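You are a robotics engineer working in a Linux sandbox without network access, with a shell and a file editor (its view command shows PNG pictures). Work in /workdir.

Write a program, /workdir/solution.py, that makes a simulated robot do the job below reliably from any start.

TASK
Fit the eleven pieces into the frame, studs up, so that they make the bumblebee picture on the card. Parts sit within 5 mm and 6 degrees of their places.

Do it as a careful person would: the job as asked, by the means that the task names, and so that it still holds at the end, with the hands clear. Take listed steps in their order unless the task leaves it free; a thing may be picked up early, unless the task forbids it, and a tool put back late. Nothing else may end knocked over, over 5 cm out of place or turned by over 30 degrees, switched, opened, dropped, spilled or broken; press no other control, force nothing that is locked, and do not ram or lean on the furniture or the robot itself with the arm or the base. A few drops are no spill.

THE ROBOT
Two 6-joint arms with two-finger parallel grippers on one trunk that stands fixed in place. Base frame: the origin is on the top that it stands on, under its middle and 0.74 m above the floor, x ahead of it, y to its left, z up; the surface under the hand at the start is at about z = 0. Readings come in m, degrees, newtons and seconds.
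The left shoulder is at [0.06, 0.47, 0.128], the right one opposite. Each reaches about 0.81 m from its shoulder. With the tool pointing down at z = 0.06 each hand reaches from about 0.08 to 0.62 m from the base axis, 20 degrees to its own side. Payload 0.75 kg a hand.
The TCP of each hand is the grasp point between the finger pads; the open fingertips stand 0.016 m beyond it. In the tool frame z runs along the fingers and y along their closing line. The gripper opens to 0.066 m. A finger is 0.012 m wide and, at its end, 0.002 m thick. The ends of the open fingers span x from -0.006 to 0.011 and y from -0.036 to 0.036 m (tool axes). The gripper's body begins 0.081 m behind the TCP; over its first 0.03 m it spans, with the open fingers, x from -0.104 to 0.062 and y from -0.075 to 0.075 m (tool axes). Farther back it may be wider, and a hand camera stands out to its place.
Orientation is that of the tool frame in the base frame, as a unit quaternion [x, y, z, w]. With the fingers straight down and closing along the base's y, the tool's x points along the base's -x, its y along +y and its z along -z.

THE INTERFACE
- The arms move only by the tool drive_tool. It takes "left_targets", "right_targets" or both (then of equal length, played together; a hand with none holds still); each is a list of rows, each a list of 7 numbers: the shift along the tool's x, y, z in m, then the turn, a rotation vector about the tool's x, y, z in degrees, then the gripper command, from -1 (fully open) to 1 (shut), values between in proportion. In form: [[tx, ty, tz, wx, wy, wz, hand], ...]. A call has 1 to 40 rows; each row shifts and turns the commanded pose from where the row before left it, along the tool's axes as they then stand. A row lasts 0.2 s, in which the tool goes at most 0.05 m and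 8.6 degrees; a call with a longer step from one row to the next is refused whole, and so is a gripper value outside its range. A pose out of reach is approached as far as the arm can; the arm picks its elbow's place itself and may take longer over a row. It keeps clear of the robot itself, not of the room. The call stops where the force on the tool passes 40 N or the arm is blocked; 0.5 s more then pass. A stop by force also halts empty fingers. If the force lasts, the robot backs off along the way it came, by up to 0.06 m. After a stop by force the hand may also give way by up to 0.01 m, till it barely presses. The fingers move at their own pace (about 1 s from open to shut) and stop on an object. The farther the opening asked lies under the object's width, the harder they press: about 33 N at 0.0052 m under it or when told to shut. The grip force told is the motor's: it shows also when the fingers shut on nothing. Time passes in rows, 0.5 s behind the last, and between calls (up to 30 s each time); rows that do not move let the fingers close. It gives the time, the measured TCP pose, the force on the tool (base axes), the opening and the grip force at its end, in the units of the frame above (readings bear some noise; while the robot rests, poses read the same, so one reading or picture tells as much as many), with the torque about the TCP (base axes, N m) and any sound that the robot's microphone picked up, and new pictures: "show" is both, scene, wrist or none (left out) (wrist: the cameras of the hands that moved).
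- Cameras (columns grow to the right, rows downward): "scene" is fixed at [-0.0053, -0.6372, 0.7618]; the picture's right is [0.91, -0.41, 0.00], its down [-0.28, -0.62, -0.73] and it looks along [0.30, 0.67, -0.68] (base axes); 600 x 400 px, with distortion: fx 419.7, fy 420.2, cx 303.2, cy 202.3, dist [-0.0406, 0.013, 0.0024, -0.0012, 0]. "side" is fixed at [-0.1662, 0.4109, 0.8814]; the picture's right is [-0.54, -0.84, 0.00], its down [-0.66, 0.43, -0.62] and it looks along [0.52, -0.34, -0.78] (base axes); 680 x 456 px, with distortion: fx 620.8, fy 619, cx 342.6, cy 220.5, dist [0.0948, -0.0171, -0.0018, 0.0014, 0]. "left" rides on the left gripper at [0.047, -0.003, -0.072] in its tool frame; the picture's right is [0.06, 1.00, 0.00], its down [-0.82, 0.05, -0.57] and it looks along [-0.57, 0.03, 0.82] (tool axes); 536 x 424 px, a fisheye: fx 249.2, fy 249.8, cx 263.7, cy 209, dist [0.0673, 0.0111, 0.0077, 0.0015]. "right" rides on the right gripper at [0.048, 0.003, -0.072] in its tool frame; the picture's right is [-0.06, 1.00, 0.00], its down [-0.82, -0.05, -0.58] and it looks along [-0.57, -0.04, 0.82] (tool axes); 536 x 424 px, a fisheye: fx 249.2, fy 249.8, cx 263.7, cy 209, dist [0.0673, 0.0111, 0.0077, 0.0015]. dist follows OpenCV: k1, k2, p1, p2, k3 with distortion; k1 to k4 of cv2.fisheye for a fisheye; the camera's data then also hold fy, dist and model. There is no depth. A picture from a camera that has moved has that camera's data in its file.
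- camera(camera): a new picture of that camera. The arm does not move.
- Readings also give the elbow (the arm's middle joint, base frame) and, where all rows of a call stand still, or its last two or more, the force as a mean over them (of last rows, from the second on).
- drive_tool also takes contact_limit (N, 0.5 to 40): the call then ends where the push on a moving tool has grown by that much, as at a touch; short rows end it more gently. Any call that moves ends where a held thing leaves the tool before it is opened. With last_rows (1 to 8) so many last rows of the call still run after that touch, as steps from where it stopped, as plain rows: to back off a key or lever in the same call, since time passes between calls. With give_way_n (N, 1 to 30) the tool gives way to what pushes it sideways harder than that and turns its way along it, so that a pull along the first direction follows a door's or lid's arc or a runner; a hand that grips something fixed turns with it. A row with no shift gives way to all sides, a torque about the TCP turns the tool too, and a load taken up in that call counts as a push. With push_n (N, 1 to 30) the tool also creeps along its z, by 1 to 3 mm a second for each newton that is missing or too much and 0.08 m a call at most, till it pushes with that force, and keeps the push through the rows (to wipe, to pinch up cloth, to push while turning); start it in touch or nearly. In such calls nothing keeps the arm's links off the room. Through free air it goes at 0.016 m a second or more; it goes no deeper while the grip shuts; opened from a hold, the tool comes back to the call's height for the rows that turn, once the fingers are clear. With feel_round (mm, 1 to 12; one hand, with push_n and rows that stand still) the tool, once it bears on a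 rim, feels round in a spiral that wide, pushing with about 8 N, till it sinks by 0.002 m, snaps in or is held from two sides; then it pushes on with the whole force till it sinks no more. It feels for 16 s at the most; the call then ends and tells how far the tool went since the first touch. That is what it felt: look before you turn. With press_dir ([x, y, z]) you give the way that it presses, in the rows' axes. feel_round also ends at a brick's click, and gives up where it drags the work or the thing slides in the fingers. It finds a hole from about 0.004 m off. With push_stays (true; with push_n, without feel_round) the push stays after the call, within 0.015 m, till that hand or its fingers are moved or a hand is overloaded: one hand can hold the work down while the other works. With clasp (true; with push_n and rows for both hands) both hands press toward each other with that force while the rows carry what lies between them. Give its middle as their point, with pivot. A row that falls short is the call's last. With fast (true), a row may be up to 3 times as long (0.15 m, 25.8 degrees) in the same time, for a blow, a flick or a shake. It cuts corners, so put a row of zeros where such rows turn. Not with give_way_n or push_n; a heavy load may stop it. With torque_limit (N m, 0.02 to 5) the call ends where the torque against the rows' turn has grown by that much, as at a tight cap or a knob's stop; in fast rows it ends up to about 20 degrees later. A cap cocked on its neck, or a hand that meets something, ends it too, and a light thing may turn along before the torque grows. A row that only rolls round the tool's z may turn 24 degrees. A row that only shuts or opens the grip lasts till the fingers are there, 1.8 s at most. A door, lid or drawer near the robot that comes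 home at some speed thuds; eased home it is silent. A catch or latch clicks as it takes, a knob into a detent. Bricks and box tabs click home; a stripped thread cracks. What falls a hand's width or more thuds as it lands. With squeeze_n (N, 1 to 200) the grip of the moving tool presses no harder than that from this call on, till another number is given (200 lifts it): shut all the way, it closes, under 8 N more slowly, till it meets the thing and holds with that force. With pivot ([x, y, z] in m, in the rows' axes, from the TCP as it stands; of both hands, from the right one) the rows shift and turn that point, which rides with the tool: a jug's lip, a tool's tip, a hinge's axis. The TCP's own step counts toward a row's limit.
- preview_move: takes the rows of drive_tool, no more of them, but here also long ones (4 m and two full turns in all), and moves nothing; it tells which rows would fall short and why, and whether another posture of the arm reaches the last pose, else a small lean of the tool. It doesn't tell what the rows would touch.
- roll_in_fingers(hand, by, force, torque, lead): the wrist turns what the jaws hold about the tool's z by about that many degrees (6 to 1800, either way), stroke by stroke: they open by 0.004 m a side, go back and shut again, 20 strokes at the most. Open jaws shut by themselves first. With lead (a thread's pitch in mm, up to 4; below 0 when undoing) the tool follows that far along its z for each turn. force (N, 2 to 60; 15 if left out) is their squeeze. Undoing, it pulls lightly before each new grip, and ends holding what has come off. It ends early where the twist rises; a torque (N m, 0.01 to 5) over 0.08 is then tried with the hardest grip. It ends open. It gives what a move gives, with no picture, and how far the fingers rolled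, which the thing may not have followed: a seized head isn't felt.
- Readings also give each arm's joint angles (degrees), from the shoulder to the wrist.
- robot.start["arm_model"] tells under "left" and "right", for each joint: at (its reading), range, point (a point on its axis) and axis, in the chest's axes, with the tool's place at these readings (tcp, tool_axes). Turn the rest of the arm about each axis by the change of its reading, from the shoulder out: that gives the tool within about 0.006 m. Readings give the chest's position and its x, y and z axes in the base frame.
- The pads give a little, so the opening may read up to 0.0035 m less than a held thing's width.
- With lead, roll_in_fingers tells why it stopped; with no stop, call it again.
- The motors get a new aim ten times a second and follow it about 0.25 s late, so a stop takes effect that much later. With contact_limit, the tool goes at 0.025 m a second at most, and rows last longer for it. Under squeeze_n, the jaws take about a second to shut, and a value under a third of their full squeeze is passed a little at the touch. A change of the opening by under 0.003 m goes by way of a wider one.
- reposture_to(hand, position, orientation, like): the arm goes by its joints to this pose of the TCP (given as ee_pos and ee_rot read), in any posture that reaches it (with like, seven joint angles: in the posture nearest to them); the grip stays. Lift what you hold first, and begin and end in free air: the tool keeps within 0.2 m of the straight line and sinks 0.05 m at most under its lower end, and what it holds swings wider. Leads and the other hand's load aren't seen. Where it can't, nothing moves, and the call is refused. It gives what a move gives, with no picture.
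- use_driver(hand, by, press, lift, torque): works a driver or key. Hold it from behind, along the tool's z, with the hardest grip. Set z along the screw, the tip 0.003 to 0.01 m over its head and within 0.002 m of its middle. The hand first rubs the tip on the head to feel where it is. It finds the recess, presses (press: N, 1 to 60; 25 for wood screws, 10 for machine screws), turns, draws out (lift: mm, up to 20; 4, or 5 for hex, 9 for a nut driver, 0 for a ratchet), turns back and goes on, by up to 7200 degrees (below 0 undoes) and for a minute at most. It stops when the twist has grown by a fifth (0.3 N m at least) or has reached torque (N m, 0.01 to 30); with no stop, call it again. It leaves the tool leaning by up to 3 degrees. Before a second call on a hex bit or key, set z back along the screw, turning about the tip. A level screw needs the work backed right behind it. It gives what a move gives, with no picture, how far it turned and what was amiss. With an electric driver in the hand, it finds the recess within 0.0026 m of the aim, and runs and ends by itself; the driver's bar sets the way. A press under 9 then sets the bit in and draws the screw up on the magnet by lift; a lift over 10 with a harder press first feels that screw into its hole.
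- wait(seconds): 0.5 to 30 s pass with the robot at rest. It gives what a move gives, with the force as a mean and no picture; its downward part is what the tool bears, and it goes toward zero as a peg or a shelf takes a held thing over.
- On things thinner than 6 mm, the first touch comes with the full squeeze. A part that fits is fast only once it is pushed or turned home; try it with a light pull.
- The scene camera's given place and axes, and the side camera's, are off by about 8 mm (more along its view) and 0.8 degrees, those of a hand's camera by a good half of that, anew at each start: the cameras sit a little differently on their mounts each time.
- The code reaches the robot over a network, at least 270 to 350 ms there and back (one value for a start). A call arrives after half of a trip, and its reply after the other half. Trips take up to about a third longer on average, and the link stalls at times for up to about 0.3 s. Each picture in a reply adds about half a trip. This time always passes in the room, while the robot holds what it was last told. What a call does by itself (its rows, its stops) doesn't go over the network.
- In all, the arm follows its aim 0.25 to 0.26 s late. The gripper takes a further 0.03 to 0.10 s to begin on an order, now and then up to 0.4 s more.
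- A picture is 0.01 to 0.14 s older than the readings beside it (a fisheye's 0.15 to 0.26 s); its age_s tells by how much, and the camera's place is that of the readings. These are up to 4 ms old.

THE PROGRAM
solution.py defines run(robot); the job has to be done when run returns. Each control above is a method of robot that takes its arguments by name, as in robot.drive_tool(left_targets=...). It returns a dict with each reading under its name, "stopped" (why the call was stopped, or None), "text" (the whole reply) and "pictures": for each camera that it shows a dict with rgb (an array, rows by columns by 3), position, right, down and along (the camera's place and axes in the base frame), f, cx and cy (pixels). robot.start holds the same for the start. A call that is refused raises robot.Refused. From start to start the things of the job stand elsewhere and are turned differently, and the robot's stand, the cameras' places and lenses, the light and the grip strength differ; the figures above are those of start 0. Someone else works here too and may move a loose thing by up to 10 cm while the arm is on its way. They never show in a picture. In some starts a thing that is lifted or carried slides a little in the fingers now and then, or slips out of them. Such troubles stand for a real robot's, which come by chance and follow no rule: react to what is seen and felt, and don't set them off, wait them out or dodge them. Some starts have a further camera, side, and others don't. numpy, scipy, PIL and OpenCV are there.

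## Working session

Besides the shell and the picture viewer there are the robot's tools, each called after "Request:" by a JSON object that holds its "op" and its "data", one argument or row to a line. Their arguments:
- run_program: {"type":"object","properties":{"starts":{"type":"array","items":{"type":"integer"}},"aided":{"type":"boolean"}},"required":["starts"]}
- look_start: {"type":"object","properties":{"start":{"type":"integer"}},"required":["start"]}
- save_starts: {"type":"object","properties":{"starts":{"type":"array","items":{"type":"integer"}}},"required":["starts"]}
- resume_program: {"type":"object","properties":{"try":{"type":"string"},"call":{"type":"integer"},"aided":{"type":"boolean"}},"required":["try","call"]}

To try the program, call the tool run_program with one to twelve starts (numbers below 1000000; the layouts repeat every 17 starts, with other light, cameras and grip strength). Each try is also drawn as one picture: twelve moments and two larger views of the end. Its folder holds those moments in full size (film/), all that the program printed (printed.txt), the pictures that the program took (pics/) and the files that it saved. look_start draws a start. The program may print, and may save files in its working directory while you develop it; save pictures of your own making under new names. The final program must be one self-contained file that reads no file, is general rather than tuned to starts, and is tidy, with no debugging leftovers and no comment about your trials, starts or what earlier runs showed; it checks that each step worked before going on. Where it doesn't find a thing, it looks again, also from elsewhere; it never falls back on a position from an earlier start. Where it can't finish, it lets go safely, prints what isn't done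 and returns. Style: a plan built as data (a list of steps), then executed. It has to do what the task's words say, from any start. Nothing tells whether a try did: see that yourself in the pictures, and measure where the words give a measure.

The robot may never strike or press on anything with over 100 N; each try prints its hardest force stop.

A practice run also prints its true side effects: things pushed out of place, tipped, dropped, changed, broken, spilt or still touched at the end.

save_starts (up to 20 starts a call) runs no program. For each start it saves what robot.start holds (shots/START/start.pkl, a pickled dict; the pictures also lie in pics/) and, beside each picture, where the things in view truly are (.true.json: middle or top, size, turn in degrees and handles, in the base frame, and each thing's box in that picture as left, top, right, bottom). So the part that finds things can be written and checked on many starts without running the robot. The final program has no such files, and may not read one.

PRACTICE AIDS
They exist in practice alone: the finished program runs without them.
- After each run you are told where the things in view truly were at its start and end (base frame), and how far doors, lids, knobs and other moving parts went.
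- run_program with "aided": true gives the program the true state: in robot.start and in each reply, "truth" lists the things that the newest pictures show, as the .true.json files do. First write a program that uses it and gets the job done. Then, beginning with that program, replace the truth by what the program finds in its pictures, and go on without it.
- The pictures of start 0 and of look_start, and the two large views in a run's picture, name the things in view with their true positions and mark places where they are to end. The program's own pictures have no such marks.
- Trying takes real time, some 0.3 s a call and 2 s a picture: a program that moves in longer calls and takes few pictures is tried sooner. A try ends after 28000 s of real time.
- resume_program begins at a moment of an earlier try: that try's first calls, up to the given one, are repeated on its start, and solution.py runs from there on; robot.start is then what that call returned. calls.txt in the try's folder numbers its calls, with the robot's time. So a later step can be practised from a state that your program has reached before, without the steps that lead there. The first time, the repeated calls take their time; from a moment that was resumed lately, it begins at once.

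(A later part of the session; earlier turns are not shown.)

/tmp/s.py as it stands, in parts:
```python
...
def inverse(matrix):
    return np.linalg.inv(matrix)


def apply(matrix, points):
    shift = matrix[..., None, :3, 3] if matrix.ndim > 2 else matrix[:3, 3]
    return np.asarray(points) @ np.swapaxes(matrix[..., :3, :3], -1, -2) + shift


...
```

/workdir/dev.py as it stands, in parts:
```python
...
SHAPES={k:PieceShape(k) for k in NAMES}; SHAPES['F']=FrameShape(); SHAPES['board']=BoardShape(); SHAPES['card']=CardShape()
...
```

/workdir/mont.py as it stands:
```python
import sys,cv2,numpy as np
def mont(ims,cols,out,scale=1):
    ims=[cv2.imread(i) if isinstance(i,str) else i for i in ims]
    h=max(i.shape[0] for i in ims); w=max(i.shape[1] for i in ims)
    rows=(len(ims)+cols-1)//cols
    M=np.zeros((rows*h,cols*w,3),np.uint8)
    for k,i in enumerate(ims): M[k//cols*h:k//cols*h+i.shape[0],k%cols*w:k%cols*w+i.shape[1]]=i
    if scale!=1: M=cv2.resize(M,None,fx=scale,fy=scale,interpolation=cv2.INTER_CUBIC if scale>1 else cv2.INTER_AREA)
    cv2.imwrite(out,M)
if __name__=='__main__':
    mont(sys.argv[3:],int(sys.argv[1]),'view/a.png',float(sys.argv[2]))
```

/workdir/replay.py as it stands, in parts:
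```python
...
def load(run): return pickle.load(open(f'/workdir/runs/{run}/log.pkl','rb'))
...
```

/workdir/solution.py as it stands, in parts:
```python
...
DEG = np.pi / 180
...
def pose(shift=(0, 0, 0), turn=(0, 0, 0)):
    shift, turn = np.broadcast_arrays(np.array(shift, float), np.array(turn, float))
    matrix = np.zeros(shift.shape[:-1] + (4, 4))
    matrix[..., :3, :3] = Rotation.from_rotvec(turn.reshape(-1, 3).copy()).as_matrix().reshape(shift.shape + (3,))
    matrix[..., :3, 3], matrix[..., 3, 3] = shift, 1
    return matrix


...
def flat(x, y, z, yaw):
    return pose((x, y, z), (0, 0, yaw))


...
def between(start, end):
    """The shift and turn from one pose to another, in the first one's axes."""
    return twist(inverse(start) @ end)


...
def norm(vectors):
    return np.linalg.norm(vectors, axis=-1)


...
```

```bash
cd /workdir; cmp solution.py old/solution_025.py && echo unchanged; ls runs/025_start301 | head; ls runs/025_start301/film; cat > t44.py <<'EOF'
from dev import *
# true end poses as told by run 025: frame, then H C S L G P T O M B N (x, y in mm, yaw)
D='''300 303 -9 -93 342 59 -94 341 35 -93 350 -12 -93 334 -71 -93 324 -35 -93 286 -80 -93 293 38 -93 278 -21 -93 259 63 -93 256 16 -93 252 -67 -93
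301 338 38 7 264 63 7 288 66 7 333 84 7 393 80 7 360 64 7 411 35 7 293 19 8 354 15 7 274 -19 8 321 -13 8 404 -2 7
302 328 -6 82 284 -71 82 287 -48 82 280 1 83 301 58 82 308 22 83 351 64 83 335 -55 83 353 3 83 366 -82 83 373 -35 83 384 47 83
303 404 34 -88 436 106 -88 438 82 -88 451 35 -88 441 -24 -89 428 11 -88 393 -38 -88 390 81 -88 380 21 -88 354 103 -88 356 56 -88 358 -28 -88
304 375 21 94 345 -53 95 343 -29 93 328 18 94 336 78 94 350 44 94 383 94 95 391 -25 95 398 36 94 428 -46 95 424 1 94 419 85 94
305 370 -34 6 295 -7 6 318 -4 6 364 13 6 425 6 6 391 -9 6 441 -40 6 323 -52 7 384 -57 6 304 -89 7 351 -84 6 434 -76 6
306 365 5 -90 400 76 -90 400 52 -90 411 5 -90 400 -54 -90 388 -19 -90 352 -67 -90 353 52 -90 341 -7 -90 317 75 -90 318 28 -90 317 -56 -90
307 317 -2 -90 351 69 -90 352 46 -90 365 -2 -90 352 -61 -90 340 -26 -89 305 -73 -89 304 45 -90 293 -14 -90 268 68 -90 269 21 -90 269 -62 -90
308 330 17 85 290 -50 85 292 -27 85 284 21 85 299 79 85 309 43 85 349 88 86 339 -31 86 355 28 86 373 -57 86 376 -10 86 384 73 85
309 365 5 -90 400 76 -91 400 52 -91 412 4 -90 401 -55 -90 388 -20 -90 353 -67 -90 351 52 -90 340 -7 -89 316 76 -90 316 28 -90 317 -56 -90
310 315 55 -90 350 126 -90 350 102 -90 362 55 -90 351 -5 -90 338 31 -90 302 -16 -90 302 103 -90 291 43 -89 266 126 -90 267 78 -90 267 -5 -89
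311 281 -4 -1 211 32 -1 235 31 -1 282 42 -1 342 30 -1 306 17 -1 353 -19 -1 234 -17 -1 293 -30 -1 210 -52 -1 258 -53 -1 341 -54 -1'''
for l in D.split('\n'):
    v=np.array(l.split(),float); P=[flat(x,y,0,w*DEG) for x,y,w in v[1:].reshape(-1,3)]
    O=np.array([between(P[0]@pose(SHAPES[k].home),p) for k,p in zip('HCSLGPTOMBN',P[1:])])
    print(int(v[0]),'worst shift %.1f mm, turn %.0f deg'%(norm(O[:,:2]).max(),np.abs(O[:,5]).max()/DEG))
EOF
python t44.py; for s in 301 303 304 305 311; do echo == $s; grep -n -iE "thud|left the tool|sound" runs/025_start$s/calls.txt | cut -c1-200 | head; done; head -5 runs/025_start301/calls.txt | cut -c1-200
```

```text
unchanged
calls.txt
film
film.png
pics
printed.txt
solution.py
00_0s.png
01_57s.png
02_82s.png
03_121s.png
04_158s.png
05_231s.png
06_291s.png
07_416s.png
08_515s.png
09_709s.png
10_835s.png
11_940s.png
300 worst shift 2.4 mm, turn 1 deg
301 worst shift 2.8 mm, turn 1 deg
302 worst shift 2.1 mm, turn 1 deg
303 worst shift 1.9 mm, turn 1 deg
304 worst shift 1.5 mm, turn 1 deg
305 worst shift 2.4 mm, turn 1 deg
306 worst shift 2.0 mm, turn 0 deg
307 worst shift 2.2 mm, turn 1 deg
308 worst shift 2.7 mm, turn 1 deg
309 worst shift 2.2 mm, turn 1 deg
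310 worst shift 1.4 mm, turn 1 deg
311 worst shift 2.6 mm, turn 0 deg
== 301
== 303
== 304
== 305
== 311
1 1.1 s reposture_to
2 2.2 s reposture_to
3 3.7 s drive_tool
4 6.8 s drive_tool
5 7.1 s camera
```

View /workdir/runs/025_start301/film.png

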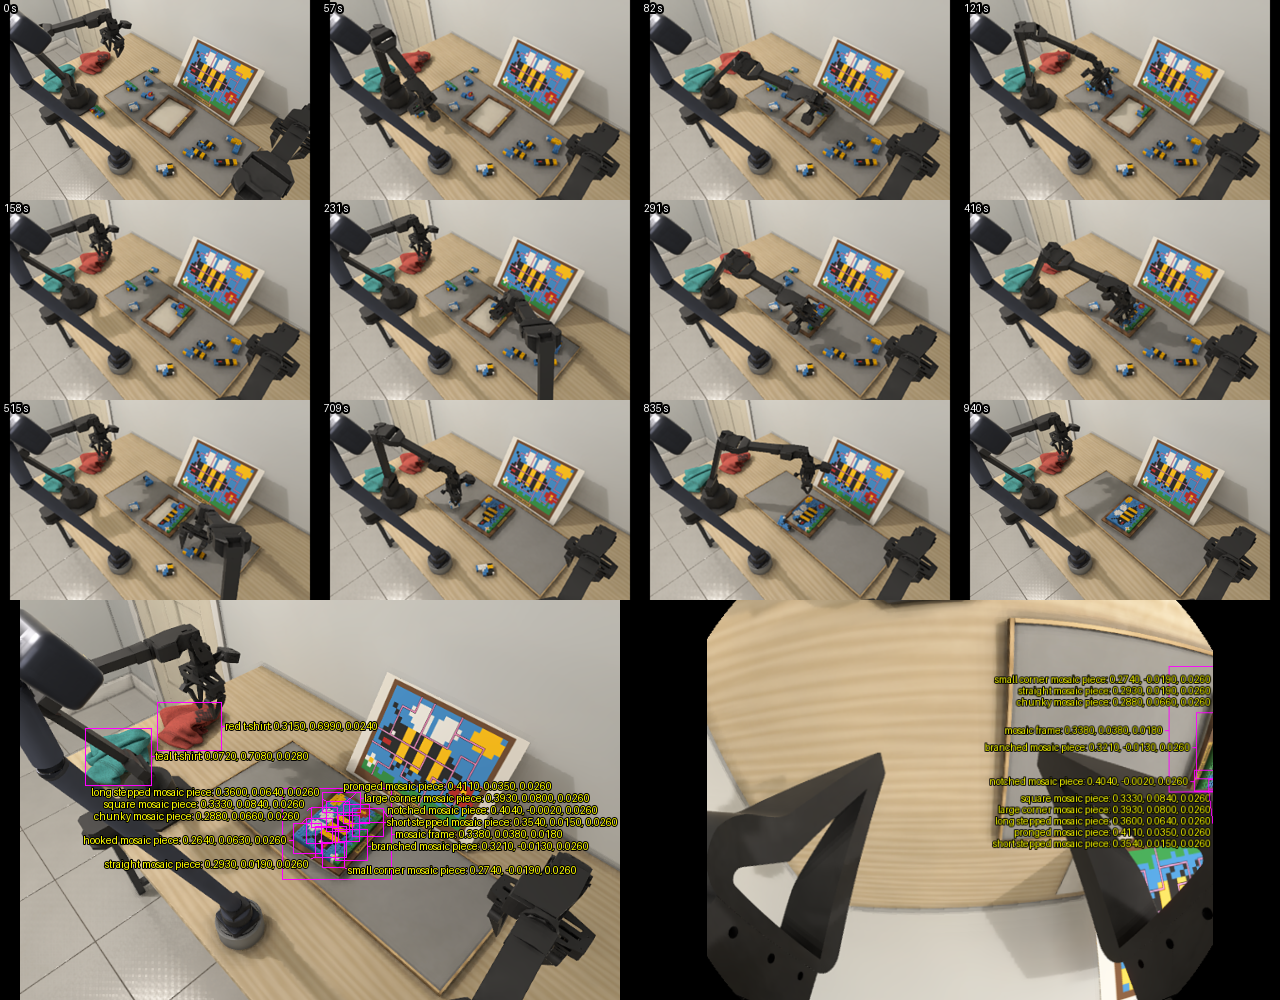

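```bash
cd /workdir && cat plain.py; ls runs/025_start301/pics | head -8; grep -n camera runs/025_start301/calls.txt | awk '{print $2"s"}' | cat -n | awk '{printf "%s:%s ",$1,$2}'; echo; grep -n camera runs/025_start305/calls.txt | awk '{print $2"s"}' | cat -n | tail -22 | awk '{printf "%s:%s ",$1,$2}'; ls runs/025_start305/pics | tail -6
```

```text
"""pictures of an unaided run, with joints worked out from the camera's place"""
from dev import *
import json, os
from PIL import Image
def KK(b): return LET.get(b.name[:-6],'F')
def data(f):
    d=json.load(open(f[:-4]+'.json')); d['rgb']=np.array(Image.open(f).convert('RGB')); return d
def eye(d): return pose(np.array(d['position'])*1e3,Rotation.from_matrix(np.transpose([d['right'],d['down'],d['along']])).as_rotvec())
def job_of(run,start):
    class R: pass
    R.start=pickle.load(open(f'/workdir/shots/{start}/start.pkl','rb')); job=Job(R); pics=[]
    F=sorted(glob.glob(f'/workdir/runs/{run}/pics/*_right.png')+glob.glob(f'/workdir/runs/{run}/pics/*_left.png'),key=lambda f:int(os.path.basename(f).split('_')[0]))[2:]
    for f in F[:14]:
        a=job.arms['left' in os.path.basename(f)]; d=data(f); pics.append((a,Picture(d,a.solve(eye(d)@inverse(a.camera.place)),66.)))
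    return job,pics
def survey(job,pics):
    for a in job.arms: a.camera.place,q=fit_mount([p for b,p in pics[:8] if b is a],a.camera.place)
    job.scene.survey(job.arms,pics[:8])
000_left.json
000_left.png
000_right.json
000_right.png
000_scene.json
000_scene.png
000_side.json
000_side.png
1:7.1s 2:9.2s 3:11.4s 4:14.7s 5:21.3s 6:23.6s 7:25.9s 8:29.1s 9:50.1s 10:54.6s 11:67.9s 12:72.5s 13:82.1s 14:84.4s 15:88.9s 16:96.5s 17:107.4s 18:111.8s 19:122.5s 20:125.3s 21:135.2s 22:139.3s 23:142.1s 24:142.9s 25:150.7s 26:162.1s 27:166.7s 28:175.0s 29:181.7s 30:186.1s 31:196.2s 32:207.1s 33:217.1s 34:226.8s 35:229.2s 36:231.6s 37:239.1s 38:251.6s 39:256.2s 40:264.6s 41:270.7s 42:277.1s 43:287.0s 44:296.3s 45:314.3s 46:319.1s 47:339.1s 48:343.3s 49:348.0s 50:352.5s 51:373.1s 52:377.3s 53:382.4s 54:387.1s 55:395.7s 56:403.6s 57:413.9s 58:419.6s 59:429.3s 60:436.7s 61:439.1s 62:446.6s 63:462.4s 64:466.8s 65:475.3s 66:478.8s 67:485.7s 68:492.0s 69:497.9s 70:506.2s 71:510.4s 72:526.3s 73:533.4s 74:538.0s 75:546.1s 76:555.3s 77:562.0s 78:571.7s 79:577.4s 80:596.7s 81:602.3s 82:610.4s 83:615.3s 84:629.0s 85:648.3s 86:654.8s 87:664.6s 88:668.9s 89:675.6s 90:680.5s 91:688.0s 92:695.6s 93:700.3s 94:710.6s 95:715.8s 96:720.5s 97:726.8s 98:734.2s 99:745.6s 100:750.1s 101:758.9s 102:762.2s 103:770.5s 104:773.1s 105:781.2s 106:788.6s 107:802.1s 108:806.9s 109:819.8s 110:835.5s 111:838.4s 112:847.7s 113:854.7s 114:862.7s 115:867.4s 116:881.2s 117:886.1s 118:892.2s 119:900.6s 120:903.0s 121:911.2s 122:919.4s 123:926.8s 124:933.1s 125:935.5s 
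83:584.2s 84:593.4s 85:597.8s 86:606.5s 87:611.7s 88:618.2s 89:622.9s 90:628.6s 91:645.9s 92:650.6s 93:661.8s 94:665.6s 95:670.3s 96:674.6s 97:682.5s 98:686.8s 99:693.2s 100:702.9s 101:710.2s 102:715.9s 103:725.2s 104:727.7s 406_left.json
406_left.png
411_right.json
411_right.png
413_right.json
413_right.png
```

```bash
cd /workdir && python - <<'EOF'
import glob,os,cv2
from mont import mont
def pics(run):
    F=sorted(glob.glob(f'runs/{run}/pics/*_right.png')+glob.glob(f'runs/{run}/pics/*_left.png'),key=lambda f:int(os.path.basename(f).split('_')[0]))[2:]
    return F
ims=[]
for run,N in (('025_start301',(45,46,47,48,50,51,52,54,55)),('025_start305',(93,94,95,96,97,98))):
    F=pics(run); print(run,len(F))
    for n in N:
        I=cv2.resize(cv2.imread(F[n-1]),None,fx=.72,fy=.72,interpolation=cv2.INTER_AREA); cv2.putText(I,'%s #%d'%(run[-3:],n),(5,I.shape[0]-8),0,.6,(0,255,255),2); ims.append(I)
mont(ims,5,'view/a.png')
EOF
```

```text
025_start301 125
025_start305 104
```

View /workdir/view/a.png

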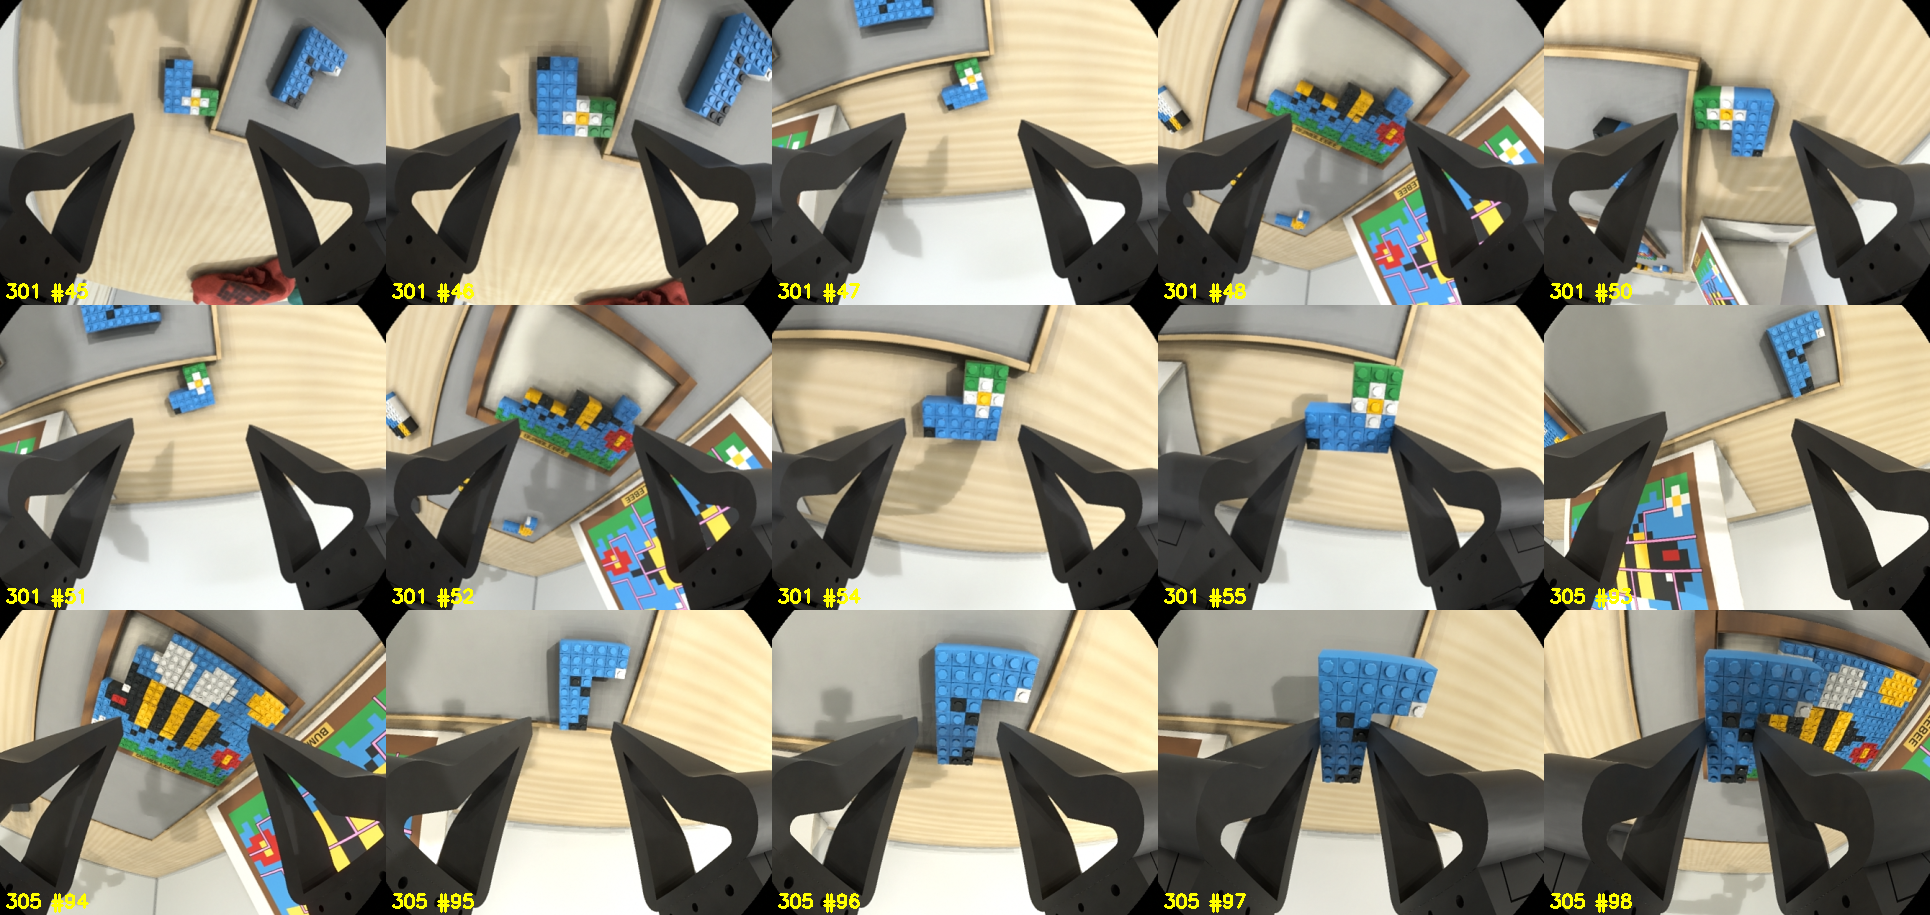

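```bash
cd /workdir && export OMP_NUM_THREADS=1 OPENBLAS_NUM_THREADS=1; python - <<'EOF'
from replay import *
import glob
first=True
for f in sorted(glob.glob('runs/02[34]_*/log.pkl')):
    log=load(f[5:-8]); E=[e for e in log if e['tag']=='pic']
    T=[e['truth']['board'] for e in E if 'board' in e['truth']]
    if first: print([r for e in E for r in e['raw'] if 'board' in r['name']][0]); first=False
    B=E[-1]['board']; pts=np.array([[x,y,0] for x in (-395,395) for y in (-160,160)],float)
    d=apply(inverse(T[0])@B,pts)-pts
    print(f[9:-8],'corner errors max %.0f'%np.abs(d).max(),np.r_[between(T[0],B)[:2],between(T[0],B)[5]/DEG].round(1))
    del log,E
EOF
```

```text
{'name': 'grey project board', 'centre': [0.345, 0.005, 0.007], 'size': [0.79, 0.32, 0.013], 'yaw': -90.0, 'tilt': 0, 'foot_top_z': [0.0, 0.013]}
start224 corner errors max 6 [-1.  -3.  -0.5]
start225 corner errors max 4 [ 1.  -1.  -0.5]
start226 corner errors max 3 [-1.  -0.   0.5]
start227 corner errors max 8 [-4.  1.  1.]
start228 corner errors max 4 [-1.   1.  -0.5]
start229 corner errors max 4 [-1.  -1.  -0.5]
start230 corner errors max 8 [-1. -1.  1.]
start231 corner errors max 10 [ 1. -3.  1.]
start232 corner errors max 6 [-1.  -3.  -0.5]
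start233 corner errors max 6 [-1.  -3.  -0.5]
start234 corner errors max 6 [ 5.  -3.  -0.5]
start235 corner errors max 6 [-1.   3.  -0.5]
start234 corner errors max 6 [ 5.  -3.  -0.5]
start236 corner errors max 6 [-1.   3.  -0.5]
start237 corner errors max 10 [-1.  3.  1.]
start238 corner errors max 6 [-1.  -3.  -0.5]
start239 corner errors max 10 [-2. -3.  1.]
start240 corner errors max 10 [-7. -1.  1.]
start241 corner errors max 6 [-1.   3.  -0.5]
```

```bash
cd /workdir && cmp solution.py old/solution_025.py && echo same && wc -l solution.py src/*.py && cat src/70_plan.py
```

```text
same
  1906 solution.py
   148 src/10_base.py
   205 src/20_shapes.py
   320 src/30_vision.py
   120 src/40_search.py
   224 src/50_arm.py
   276 src/60_scene.py
   271 src/70_plan.py
   340 src/80_job.py
  3810 total
# ---------------------------------------------------------------- choosing grasps and ways

GRASP_DEPTH = 5.0
PICK_ROOM, TIGHT_ROOM = 9.0, 4.0        # how far each finger stands off the piece, as a rule and at the least
NEARLY_SHUT = 2.0                       # the opening for nudging
LOOKOUT = 60.0                          # fingertips above the grasp, for looking and travelling
TALLEST = 36.0                          # nothing that lies flat reaches higher
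LONGEST = 578.0                         # from shoulder to wrist
JOINT_LOW, JOINT_HIGH = np.array([[-165, -90, 30, -110, 22, -166], [165, 66, 165, 110, 120, 166]]) * DEG
SETTING_DOWN = 5.0                      # the cost of a stop on the way, where the piece is gripped anew
STEEP = 30 * DEG                        # a piece that leans more is set right before it is taken home
FINGER_CORNERS = np.array([(x, y, -z) for z in (0, 4, 8, 16, 28) for x in (-5 - 0.36 * z, 0, 5 + 0.17 * z)
                           for y in (0.1 * z, 1.3 + 0.53 * z)])
BODY_CORNERS = np.array([*itertools.product((-107, -25, 59), (-75, 0, 75), (-97, -128))], float)
GRIPPER_CORNERS = np.array([*BODY_CORNERS, (0, -45, -30), (0, 45, -30),
                            (-50, 0, -215), (50, 0, -215), (0, -50, -215), (0, 50, -215)])


class Grip(NamedTuple):
    arm: Arm
    grasp: np.ndarray           # the hand's pose in the piece's axes
    width: float
    opening: float
    rest: np.ndarray | None     # where the piece is set down if it does not go straight home


def finger_points(tips, openings):
    right = FINGER_CORNERS + np.multiply.outer(openings, Y / 2)[..., None, :]
    return apply(tips, np.concatenate([right, right * [1, -1, 1]], -2))


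def spans(shape):
    """Where the fingers span a piece from side to side: the pose of an upright hand at half height, and the width."""
    for axis in (0, 1):
        lines = np.pad(np.moveaxis(shape.cells, axis, 1), ((0, 1), (1, 1))).astype(int)
        runs = [set(zip(np.flatnonzero(np.diff(line) > 0), np.flatnonzero(np.diff(line) < 0))) for line in lines]
        for k, (start, end) in ((k, run) for k, line in enumerate(runs) for run in line if run[1] - run[0] <= 2):
            alongs = (k + 0.5, k + 1) if (start, end) in runs[k + 1] else (k + 0.5,)
            for along, flip in itertools.product(alongs, (0, np.pi)):
                spot = np.array([(start + end) / 2, along])[::1 - 2 * axis] * CELL - shape.half
                yield flat(*spot, BODY / 2, flip + (1 - axis) * np.pi / 2) @ DOWN, (end - start) * CELL - 2 * INSET


def lever_cost(shape, grasp):
    """Grows with the piece's pull to turn between the fingertips."""
    return (norm(apply(inverse(grasp), np.r_[shape.studs.mean(0), BODY / 2])[::2]) / 16) ** 2


def top_grasps(shape):
    """The ways to pinch a piece at its top: the hand's pose in the piece's axes, the width, and how awkward it is."""
    for (span, width), tilt in itertools.product(spans(shape), range(-30, 31, 10)):
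        for lean in (0, -12, 12) if width < CELL else (0,):
            cost = lever_cost(shape, span) + (tilt / 24) ** 2 + (min(tilt, 0) / 24) ** 2 + abs(lean) / 2
            yield raised(span, BODY / 2 - GRASP_DEPTH) @ about(X, lean * DEG) @ about(Y, tilt * DEG), width, cost


def all_grasps(shape):
    """The same for pinches from any direction, across the piece's width or across its thickness."""
    faces = [(flat(*(cell + 0.5) * CELL - shape.half, (BODY + STUD) / 2, 0) @ about(X, side * DEG), BODY + STUD)
             for cell in np.argwhere(shape.cells) for side in (-90, 90)]
    angles = np.arange(0, 360, 15) * DEG
    for (span, width), angle, depth in itertools.product([*spans(shape), *faces], angles, (7, 3.5)):
        thickness = CELL if width == BODY + STUD else BODY
        to_edge = 1 / max(abs(np.sin(angle)) / (CELL - 2 * INSET), abs(np.cos(angle)) / thickness) / 2
        grasp = span @ about(Y, angle) @ pose((depth - to_edge) * Z)
        if shape.gap(finger_points(grasp, width + 2 * TIGHT_ROOM)).min() > 1:
            between_fingers = -apply(inverse(grasp), shape.corners)[:, 2].min()
            yield grasp, width, lever_cost(shape, grasp) / 2 + (between_fingers / 20) ** 2 + 3 * (depth < GRASP_DEPTH)


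def landings(shape, grasp, width):
    """The poses nearest to studs up in which a piece so held can lay an edge on the plane z = 0 with the hand
    clear of it, and their costs. Let go in one of them, it falls flat or at least on to its side."""
    slants = np.arange(0, 181, 5) * DEG
    turns = about(max(X, Y, -X, -Y, key=np.cross(Z, grasp[:3, 2]).dot), slants)
    pivots = shape.corners[apply(turns, shape.corners)[..., 2].argmin(1)]
    places = pose(pivots * [1, 1, 0]) @ turns @ pose(-pivots)
    fingers = finger_points(places @ grasp, width + 3 * TIGHT_ROOM)[..., 2].min(1)
    body = apply(places @ grasp, BODY_CORNERS)[..., 2].min(1)
    chosen = np.flatnonzero((fingers > 1) & (body + BOARD_TOP > TALLEST + 2))[:10:3]
    return places[chosen], slants[chosen] / (10 * DEG) + (slants[chosen] / (25 * DEG)) ** 2


def lifted(tip, height):
    """A hand's pose drawn up between its fingers, so that they brush nothing that lies between them."""
    up = Z - tip[:3, 1] * tip[2, 1]
    return pose(up * height / max(up[2], 0.4)) @ tip


def within_reach(arm, tips):
    """The same poses, drawn toward the shoulder as far as the arm's length demands."""
    wrist = (tips @ inverse(HAND) - arm.shoulder)[..., :3, 3]
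    excess = 1 - np.sqrt(LONGEST ** 2 - wrist[..., 2:] ** 2) / norm(wrist[..., :2])[..., None]
    return pose(-wrist * [1, 1, 0] * np.maximum(excess, 0)) @ tips


class Planner:
    def __init__(self, scene, arms):
        self.scene, self.arms = scene, arms

    def clearance(self, tips):
        """How far the gripper keeps from the card, the mast and the arms' feet."""
        points = apply(tips, GRIPPER_CORNERS)
        gaps = [norm(points[..., :2]) - 55] + [norm((points - arm.shoulder[:3, 3])[..., :2]) - 90 for arm in self.arms]
        if self.scene.card.place is not None:
            gaps.append(self.scene.card.shape.gap(apply(inverse(self.scene.card.place), points)))
        return np.min(gaps, (0, -1))

    def allowed(self, arm, tips):
        joints = arm.solve(tips) - arm.error
        high_enough = (apply(tips, BODY_CORNERS)[..., 2] > TALLEST).all(-1)
        return high_enough & ((joints > JOINT_LOW) & (joints < JOINT_HIGH)).all(-1)

    def can_look(self, arm, tip):
        tip = within_reach(arm, tip)
        return self.allowed(arm, tip) and self.clearance(tip) > 15

    def headroom(self, arm, tips):
        """How far above travelling height the hand is at these poses, with all that it holds."""
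        feet = [piece.shape.foot(tips @ piece.place) for piece in self.scene.held(arm)]
        return np.min([tips[..., 2, 3] - BODY + GRASP_DEPTH, *feet], 0) - BOARD_TOP - LOOKOUT

    def strain(self, arm, tips):
        """The cost of working at each of these poses; infinite where the arm cannot."""
        stretch = arm.stretch(raised(tips, 15))
        costs = np.where(stretch < LONGEST, np.maximum((stretch - 500) / 50, 0) ** 2, np.inf)
        near, above = tips[stretch < LONGEST], within_reach(arm, raised(tips[stretch < LONGEST], LOOKOUT))
        if len(near):
            room = np.minimum(self.clearance(near), self.clearance(above))
            fine = self.allowed(arm, near) & self.allowed(arm, above) & (room > 0)
            costs[stretch < LONGEST] += np.where(fine, np.maximum((30 - room) / 8, 0) ** 2, np.inf)
        return costs

    def gap(self, points, piece):
        """How far points keep from the frame and all other pieces, studs included."""
        gaps = np.full(points.shape[:-1], 50.0)
        for body in self.scene.known():
            near = norm(points - apply(body.world(), body.shape.middle)) < body.shape.radius + 15
            if body is not piece and near.any():
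                local = apply(inverse(body.world()), points[near]) - STUD * Z
                gaps[near] = np.minimum(gaps[near], body.shape.gap(local))
        return gaps

    def finger_gap(self, piece, tips, openings):
        return self.gap(finger_points(tips, openings), piece).min(-1)

    def release_height(self, piece, tips, widths):
        """How far above these poses the fingers must stay to open without meeting anything."""
        lifts = np.arange(0, 14.1, 0.5)
        heights = np.full(len(tips), lifts[-1])
        for lift in lifts[::-1]:
            gaps = [self.finger_gap(piece, raised(tips, lift), widths + room) for room in (0, 2 * TIGHT_ROOM)]
            heights[np.minimum(*gaps) > 1.2] = lift
        return heights

    def room_to_lie(self, piece, places):
        return self.gap(apply(places, piece.shape.underside[::3]) + 14 * Z, piece).min(-1)

    def rests(self, piece):
        """Poses where the piece could be set down, level and clear of everything."""
        spots = spots_within((90, -250), (430, 250), 10)
        places = (pose(np.insert(spots, 2, 0, 1))[:, None] @ about(Z, np.arange(0, 360, 30) * DEG)).reshape(-1, 4, 4)
        outline = apply(places, piece.shape.underside[::3])
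        beyond = (np.abs(apply(inverse(self.scene.board.place), outline)[..., :2]) - BOARD).max(-1)
        on_board = beyond.max(1) < -BOARD_RIM - 8
        clear = (self.room_to_lie(piece, places) > 14) & (norm(outline[..., :2]).min(1) > 75)
        return (pose(np.outer(on_board, BOARD_TOP * Z)) @ places)[clear & (on_board | (beyond.min(1) > 8))]

    def nearest_rest(self, arm, piece, grasp, width):
        """The cost of setting the piece down from this grasp, as nearly studs up as can be, and the pose for it."""
        places, slanting = landings(piece.shape, grasp, width)
        rests = self.rests(piece)[:, None] @ places
        costs = self.strain(arm, rests @ grasp) + slanting + apart(rests, piece.world()) / 100
        costs += np.maximum(15 - self.finger_gap(piece, rests @ grasp, width + 3 * TIGHT_ROOM), 0) / 3
        return (costs.min(), rests.reshape(-1, 4, 4)[costs.argmin()]) if costs.size else (np.inf, None)

    def picking(self, piece, grasps, widths, costs, shunned):
        """The cost of picking the piece up, for each arm and grasp, and the opening to come with."""
        tips, openings = piece.world() @ grasps, widths + 2 * np.array([[PICK_ROOM], [TIGHT_ROOM]])
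        gaps = np.array([self.finger_gap(piece, tips, opening) for opening in openings])
        aground = finger_points(tips, openings[0])[..., 2].min(-1) < piece.shape.foot(piece.world()) + 2
        crowding = np.where((gaps > 0.5) & ~aground, np.maximum(3 - gaps, 0), np.inf) + [[0], [5]]
        costs = costs + crowding.min(0)
        for grasp in shunned:
            costs += 1.5 * (norm((grasps - grasp)[:, :3, 3]) < 4) * (grasps[:, :3, 0] @ grasp[:3, 0] > 0.7)
        return np.array([costs + self.strain(arm, tips) for arm in self.arms]), np.choose(crowding.argmin(0), openings)

    def choose_righting(self, piece, shunned):
        """The best grip for laying a fallen piece down studs up, or nearer to that; None if there is none."""
        grasps, widths, costs = map(np.array, zip(*all_grasps(piece.shape)))
        leaning = np.arcsin(np.abs((piece.world() @ grasps)[:, 2, 1]))
        first, openings = self.picking(piece, grasps, widths, costs + (leaning / (20 * DEG)) ** 2, shunned)
        hopeful = sorted((first[arm, k] + landings(piece.shape, grasps[k], widths[k])[1].min(initial=np.inf), arm, k)
                         for arm, k in np.argwhere(np.isfinite(first)))
        best = np.inf, None
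        for least, arm, k in hopeful[:12]:
            if least < best[0]:
                cost, rest = self.nearest_rest(self.arms[arm], piece, grasps[k], widths[k])
                if first[arm, k] + cost < best[0]:
                    best = first[arm, k] + cost, Grip(self.arms[arm], grasps[k], widths[k], openings[k], rest)
        return best[1]

    def choose_grip(self, piece, shunned):
        """The best grip, or None. It takes the piece home if it serves well at both ends, else to a rest on the way."""
        grasps, widths, costs = map(np.array, zip(*top_grasps(piece.shape)))
        first, openings = self.picking(piece, grasps, widths, costs, shunned)
        home = self.scene.home(piece)
        fitting = costs + self.release_height(piece, home @ grasps, widths) / 6 + 50 * (np.abs(grasps[:, 2, 1]) > 0.1)
        last = np.array([fitting + 2 * self.strain(arm, home @ grasps) for arm in self.arms])
        totals, rests = (first + last - costs)[None], []
        if totals.min() > first.min() + last.min() + SETTING_DOWN:
            rests = self.rests(piece)
            stopping = np.stack([self.strain(arm, rests[:, None] @ grasps) for arm in self.arms], 1)
            onward = (stopping + last).min((1, 2)) + SETTING_DOWN
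            totals = np.r_[totals, first + stopping + onward[:, None, None]]
        if not np.isfinite(totals.min()):
            return None
        stop, arm, k = np.unravel_index(totals.argmin(), totals.shape)
        return Grip(self.arms[arm], grasps[k], widths[k], openings[k], [None, *rests][stop])

    def choose_nudge(self, piece):
        """An arm, a pose beside the piece for its shut fingers, and the stroke that shoves the piece toward home."""
        place, home, options = piece.world(), self.scene.home(piece), []
        for (edge, inward), arm in itertools.product(piece.shape.sides(), self.arms):
            spot, bearing = apply(place, edge), np.arctan2(*(place[:2, :3] @ inward)[::-1])
            course, outward = about(Z, bearing)[:3, 0], (spot - arm.shoulder[:3, 3]) * [1, 1, 0]
            gain = min((apply(home, edge) - spot) @ course, 25)
            if gain > 1:
                depths, tilts, flips = np.mgrid[3:14:2, 0:31:15, -90:91:180].reshape(3, -1)
                leans = about(np.cross(outward, Z) / norm(outward), tilts * DEG)
                turns = leans @ about(Z, bearing + flips * DEG) @ DOWN
                starts, stroke = pose(spot - 14 * course - np.outer(depths, Z)) @ turns, (gain + 11.5) * course
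                gaps = [self.finger_gap(piece, pose(share * stroke) @ starts, NEARLY_SHUT) for share in (0, 0.5, 1)]
                own = piece.shape.gap(apply(inverse(place), finger_points(starts, NEARLY_SHUT))).min(1)
                costs = self.strain(arm, starts) + tilts / 15 + np.abs(depths - 6) / 4 - gain
                costs[(np.min(gaps, 0) < 1.2) | (own < 1.5)] = np.inf
                options.append((costs.min(), arm, starts[costs.argmin()], stroke))
        cost, *nudge = min(options, key=lambda option: option[0], default=(np.inf,))
        if not np.isfinite(cost):
            raise Trouble(f"no hand can grip or nudge the {piece.name} where it lies")
        return nudge

    def route(self, arm, goal):
        """Poses from the hand's place to the goal, swinging about the shoulder and drawn in where that is safer."""
        ends = np.array([arm.to_polar(arm.tip()), arm.to_polar(goal)])
        rolls = np.array([arm.read[5], arm.solve(goal)[5]])
        ends[:, 5] = rolls + wrap(ends[:, 5] - rolls)
        best = None
        for radius in (700, 520, 450, 380, 300):
            inner = np.minimum(ends, [np.inf, radius, np.inf, np.inf, np.inf, np.inf])
            corners, polar = [ends[0], *inner, ends[1]], [ends[0]]
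            for a, b in zip(corners, corners[1:]):
                pace = [32 / max(a[1], b[1]), 32, 32, 6 * DEG, 6 * DEG, 7 * DEG]
                polar += list(np.linspace(a, b, int(np.ceil(np.abs((b - a) / pace).max())) + 1)[1:])
            tips = arm.from_polar(np.array(polar))
            tips = within_reach(arm, pose(np.outer(np.maximum(-15 - self.headroom(arm, tips), 0), Z)) @ tips)
            room = np.minimum(self.clearance(tips), 30) - 100 * ~self.allowed(arm, tips)
            shortfall = np.maximum(min(room[0], room[-1]) - 4 - room, 0).sum()
            if best is None or shortfall < best[0]:
                best = shortfall, tips
        return best[1][1:]

    def entry(self, piece, home):
        """The pose beside its home at which a piece sinks past its neighbours with most room."""
        shifts = np.insert(np.mgrid[-9:9.1:0.33, -9:9.1:0.33].reshape(2, -1).T, 2, 0, 1)
        outline = np.r_[piece.shape.underside, piece.shape.corners * [1, 1, 0]] + (RIM + STUD - FLOOR + 4) * Z
        room = self.gap(apply(home, outline + shifts[:, None]), piece).min(1)
        best = (np.minimum(room, 3.5) - 0.05 * norm(shifts)).argmax()
        return home @ pose(shifts[best]), room[best]
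```

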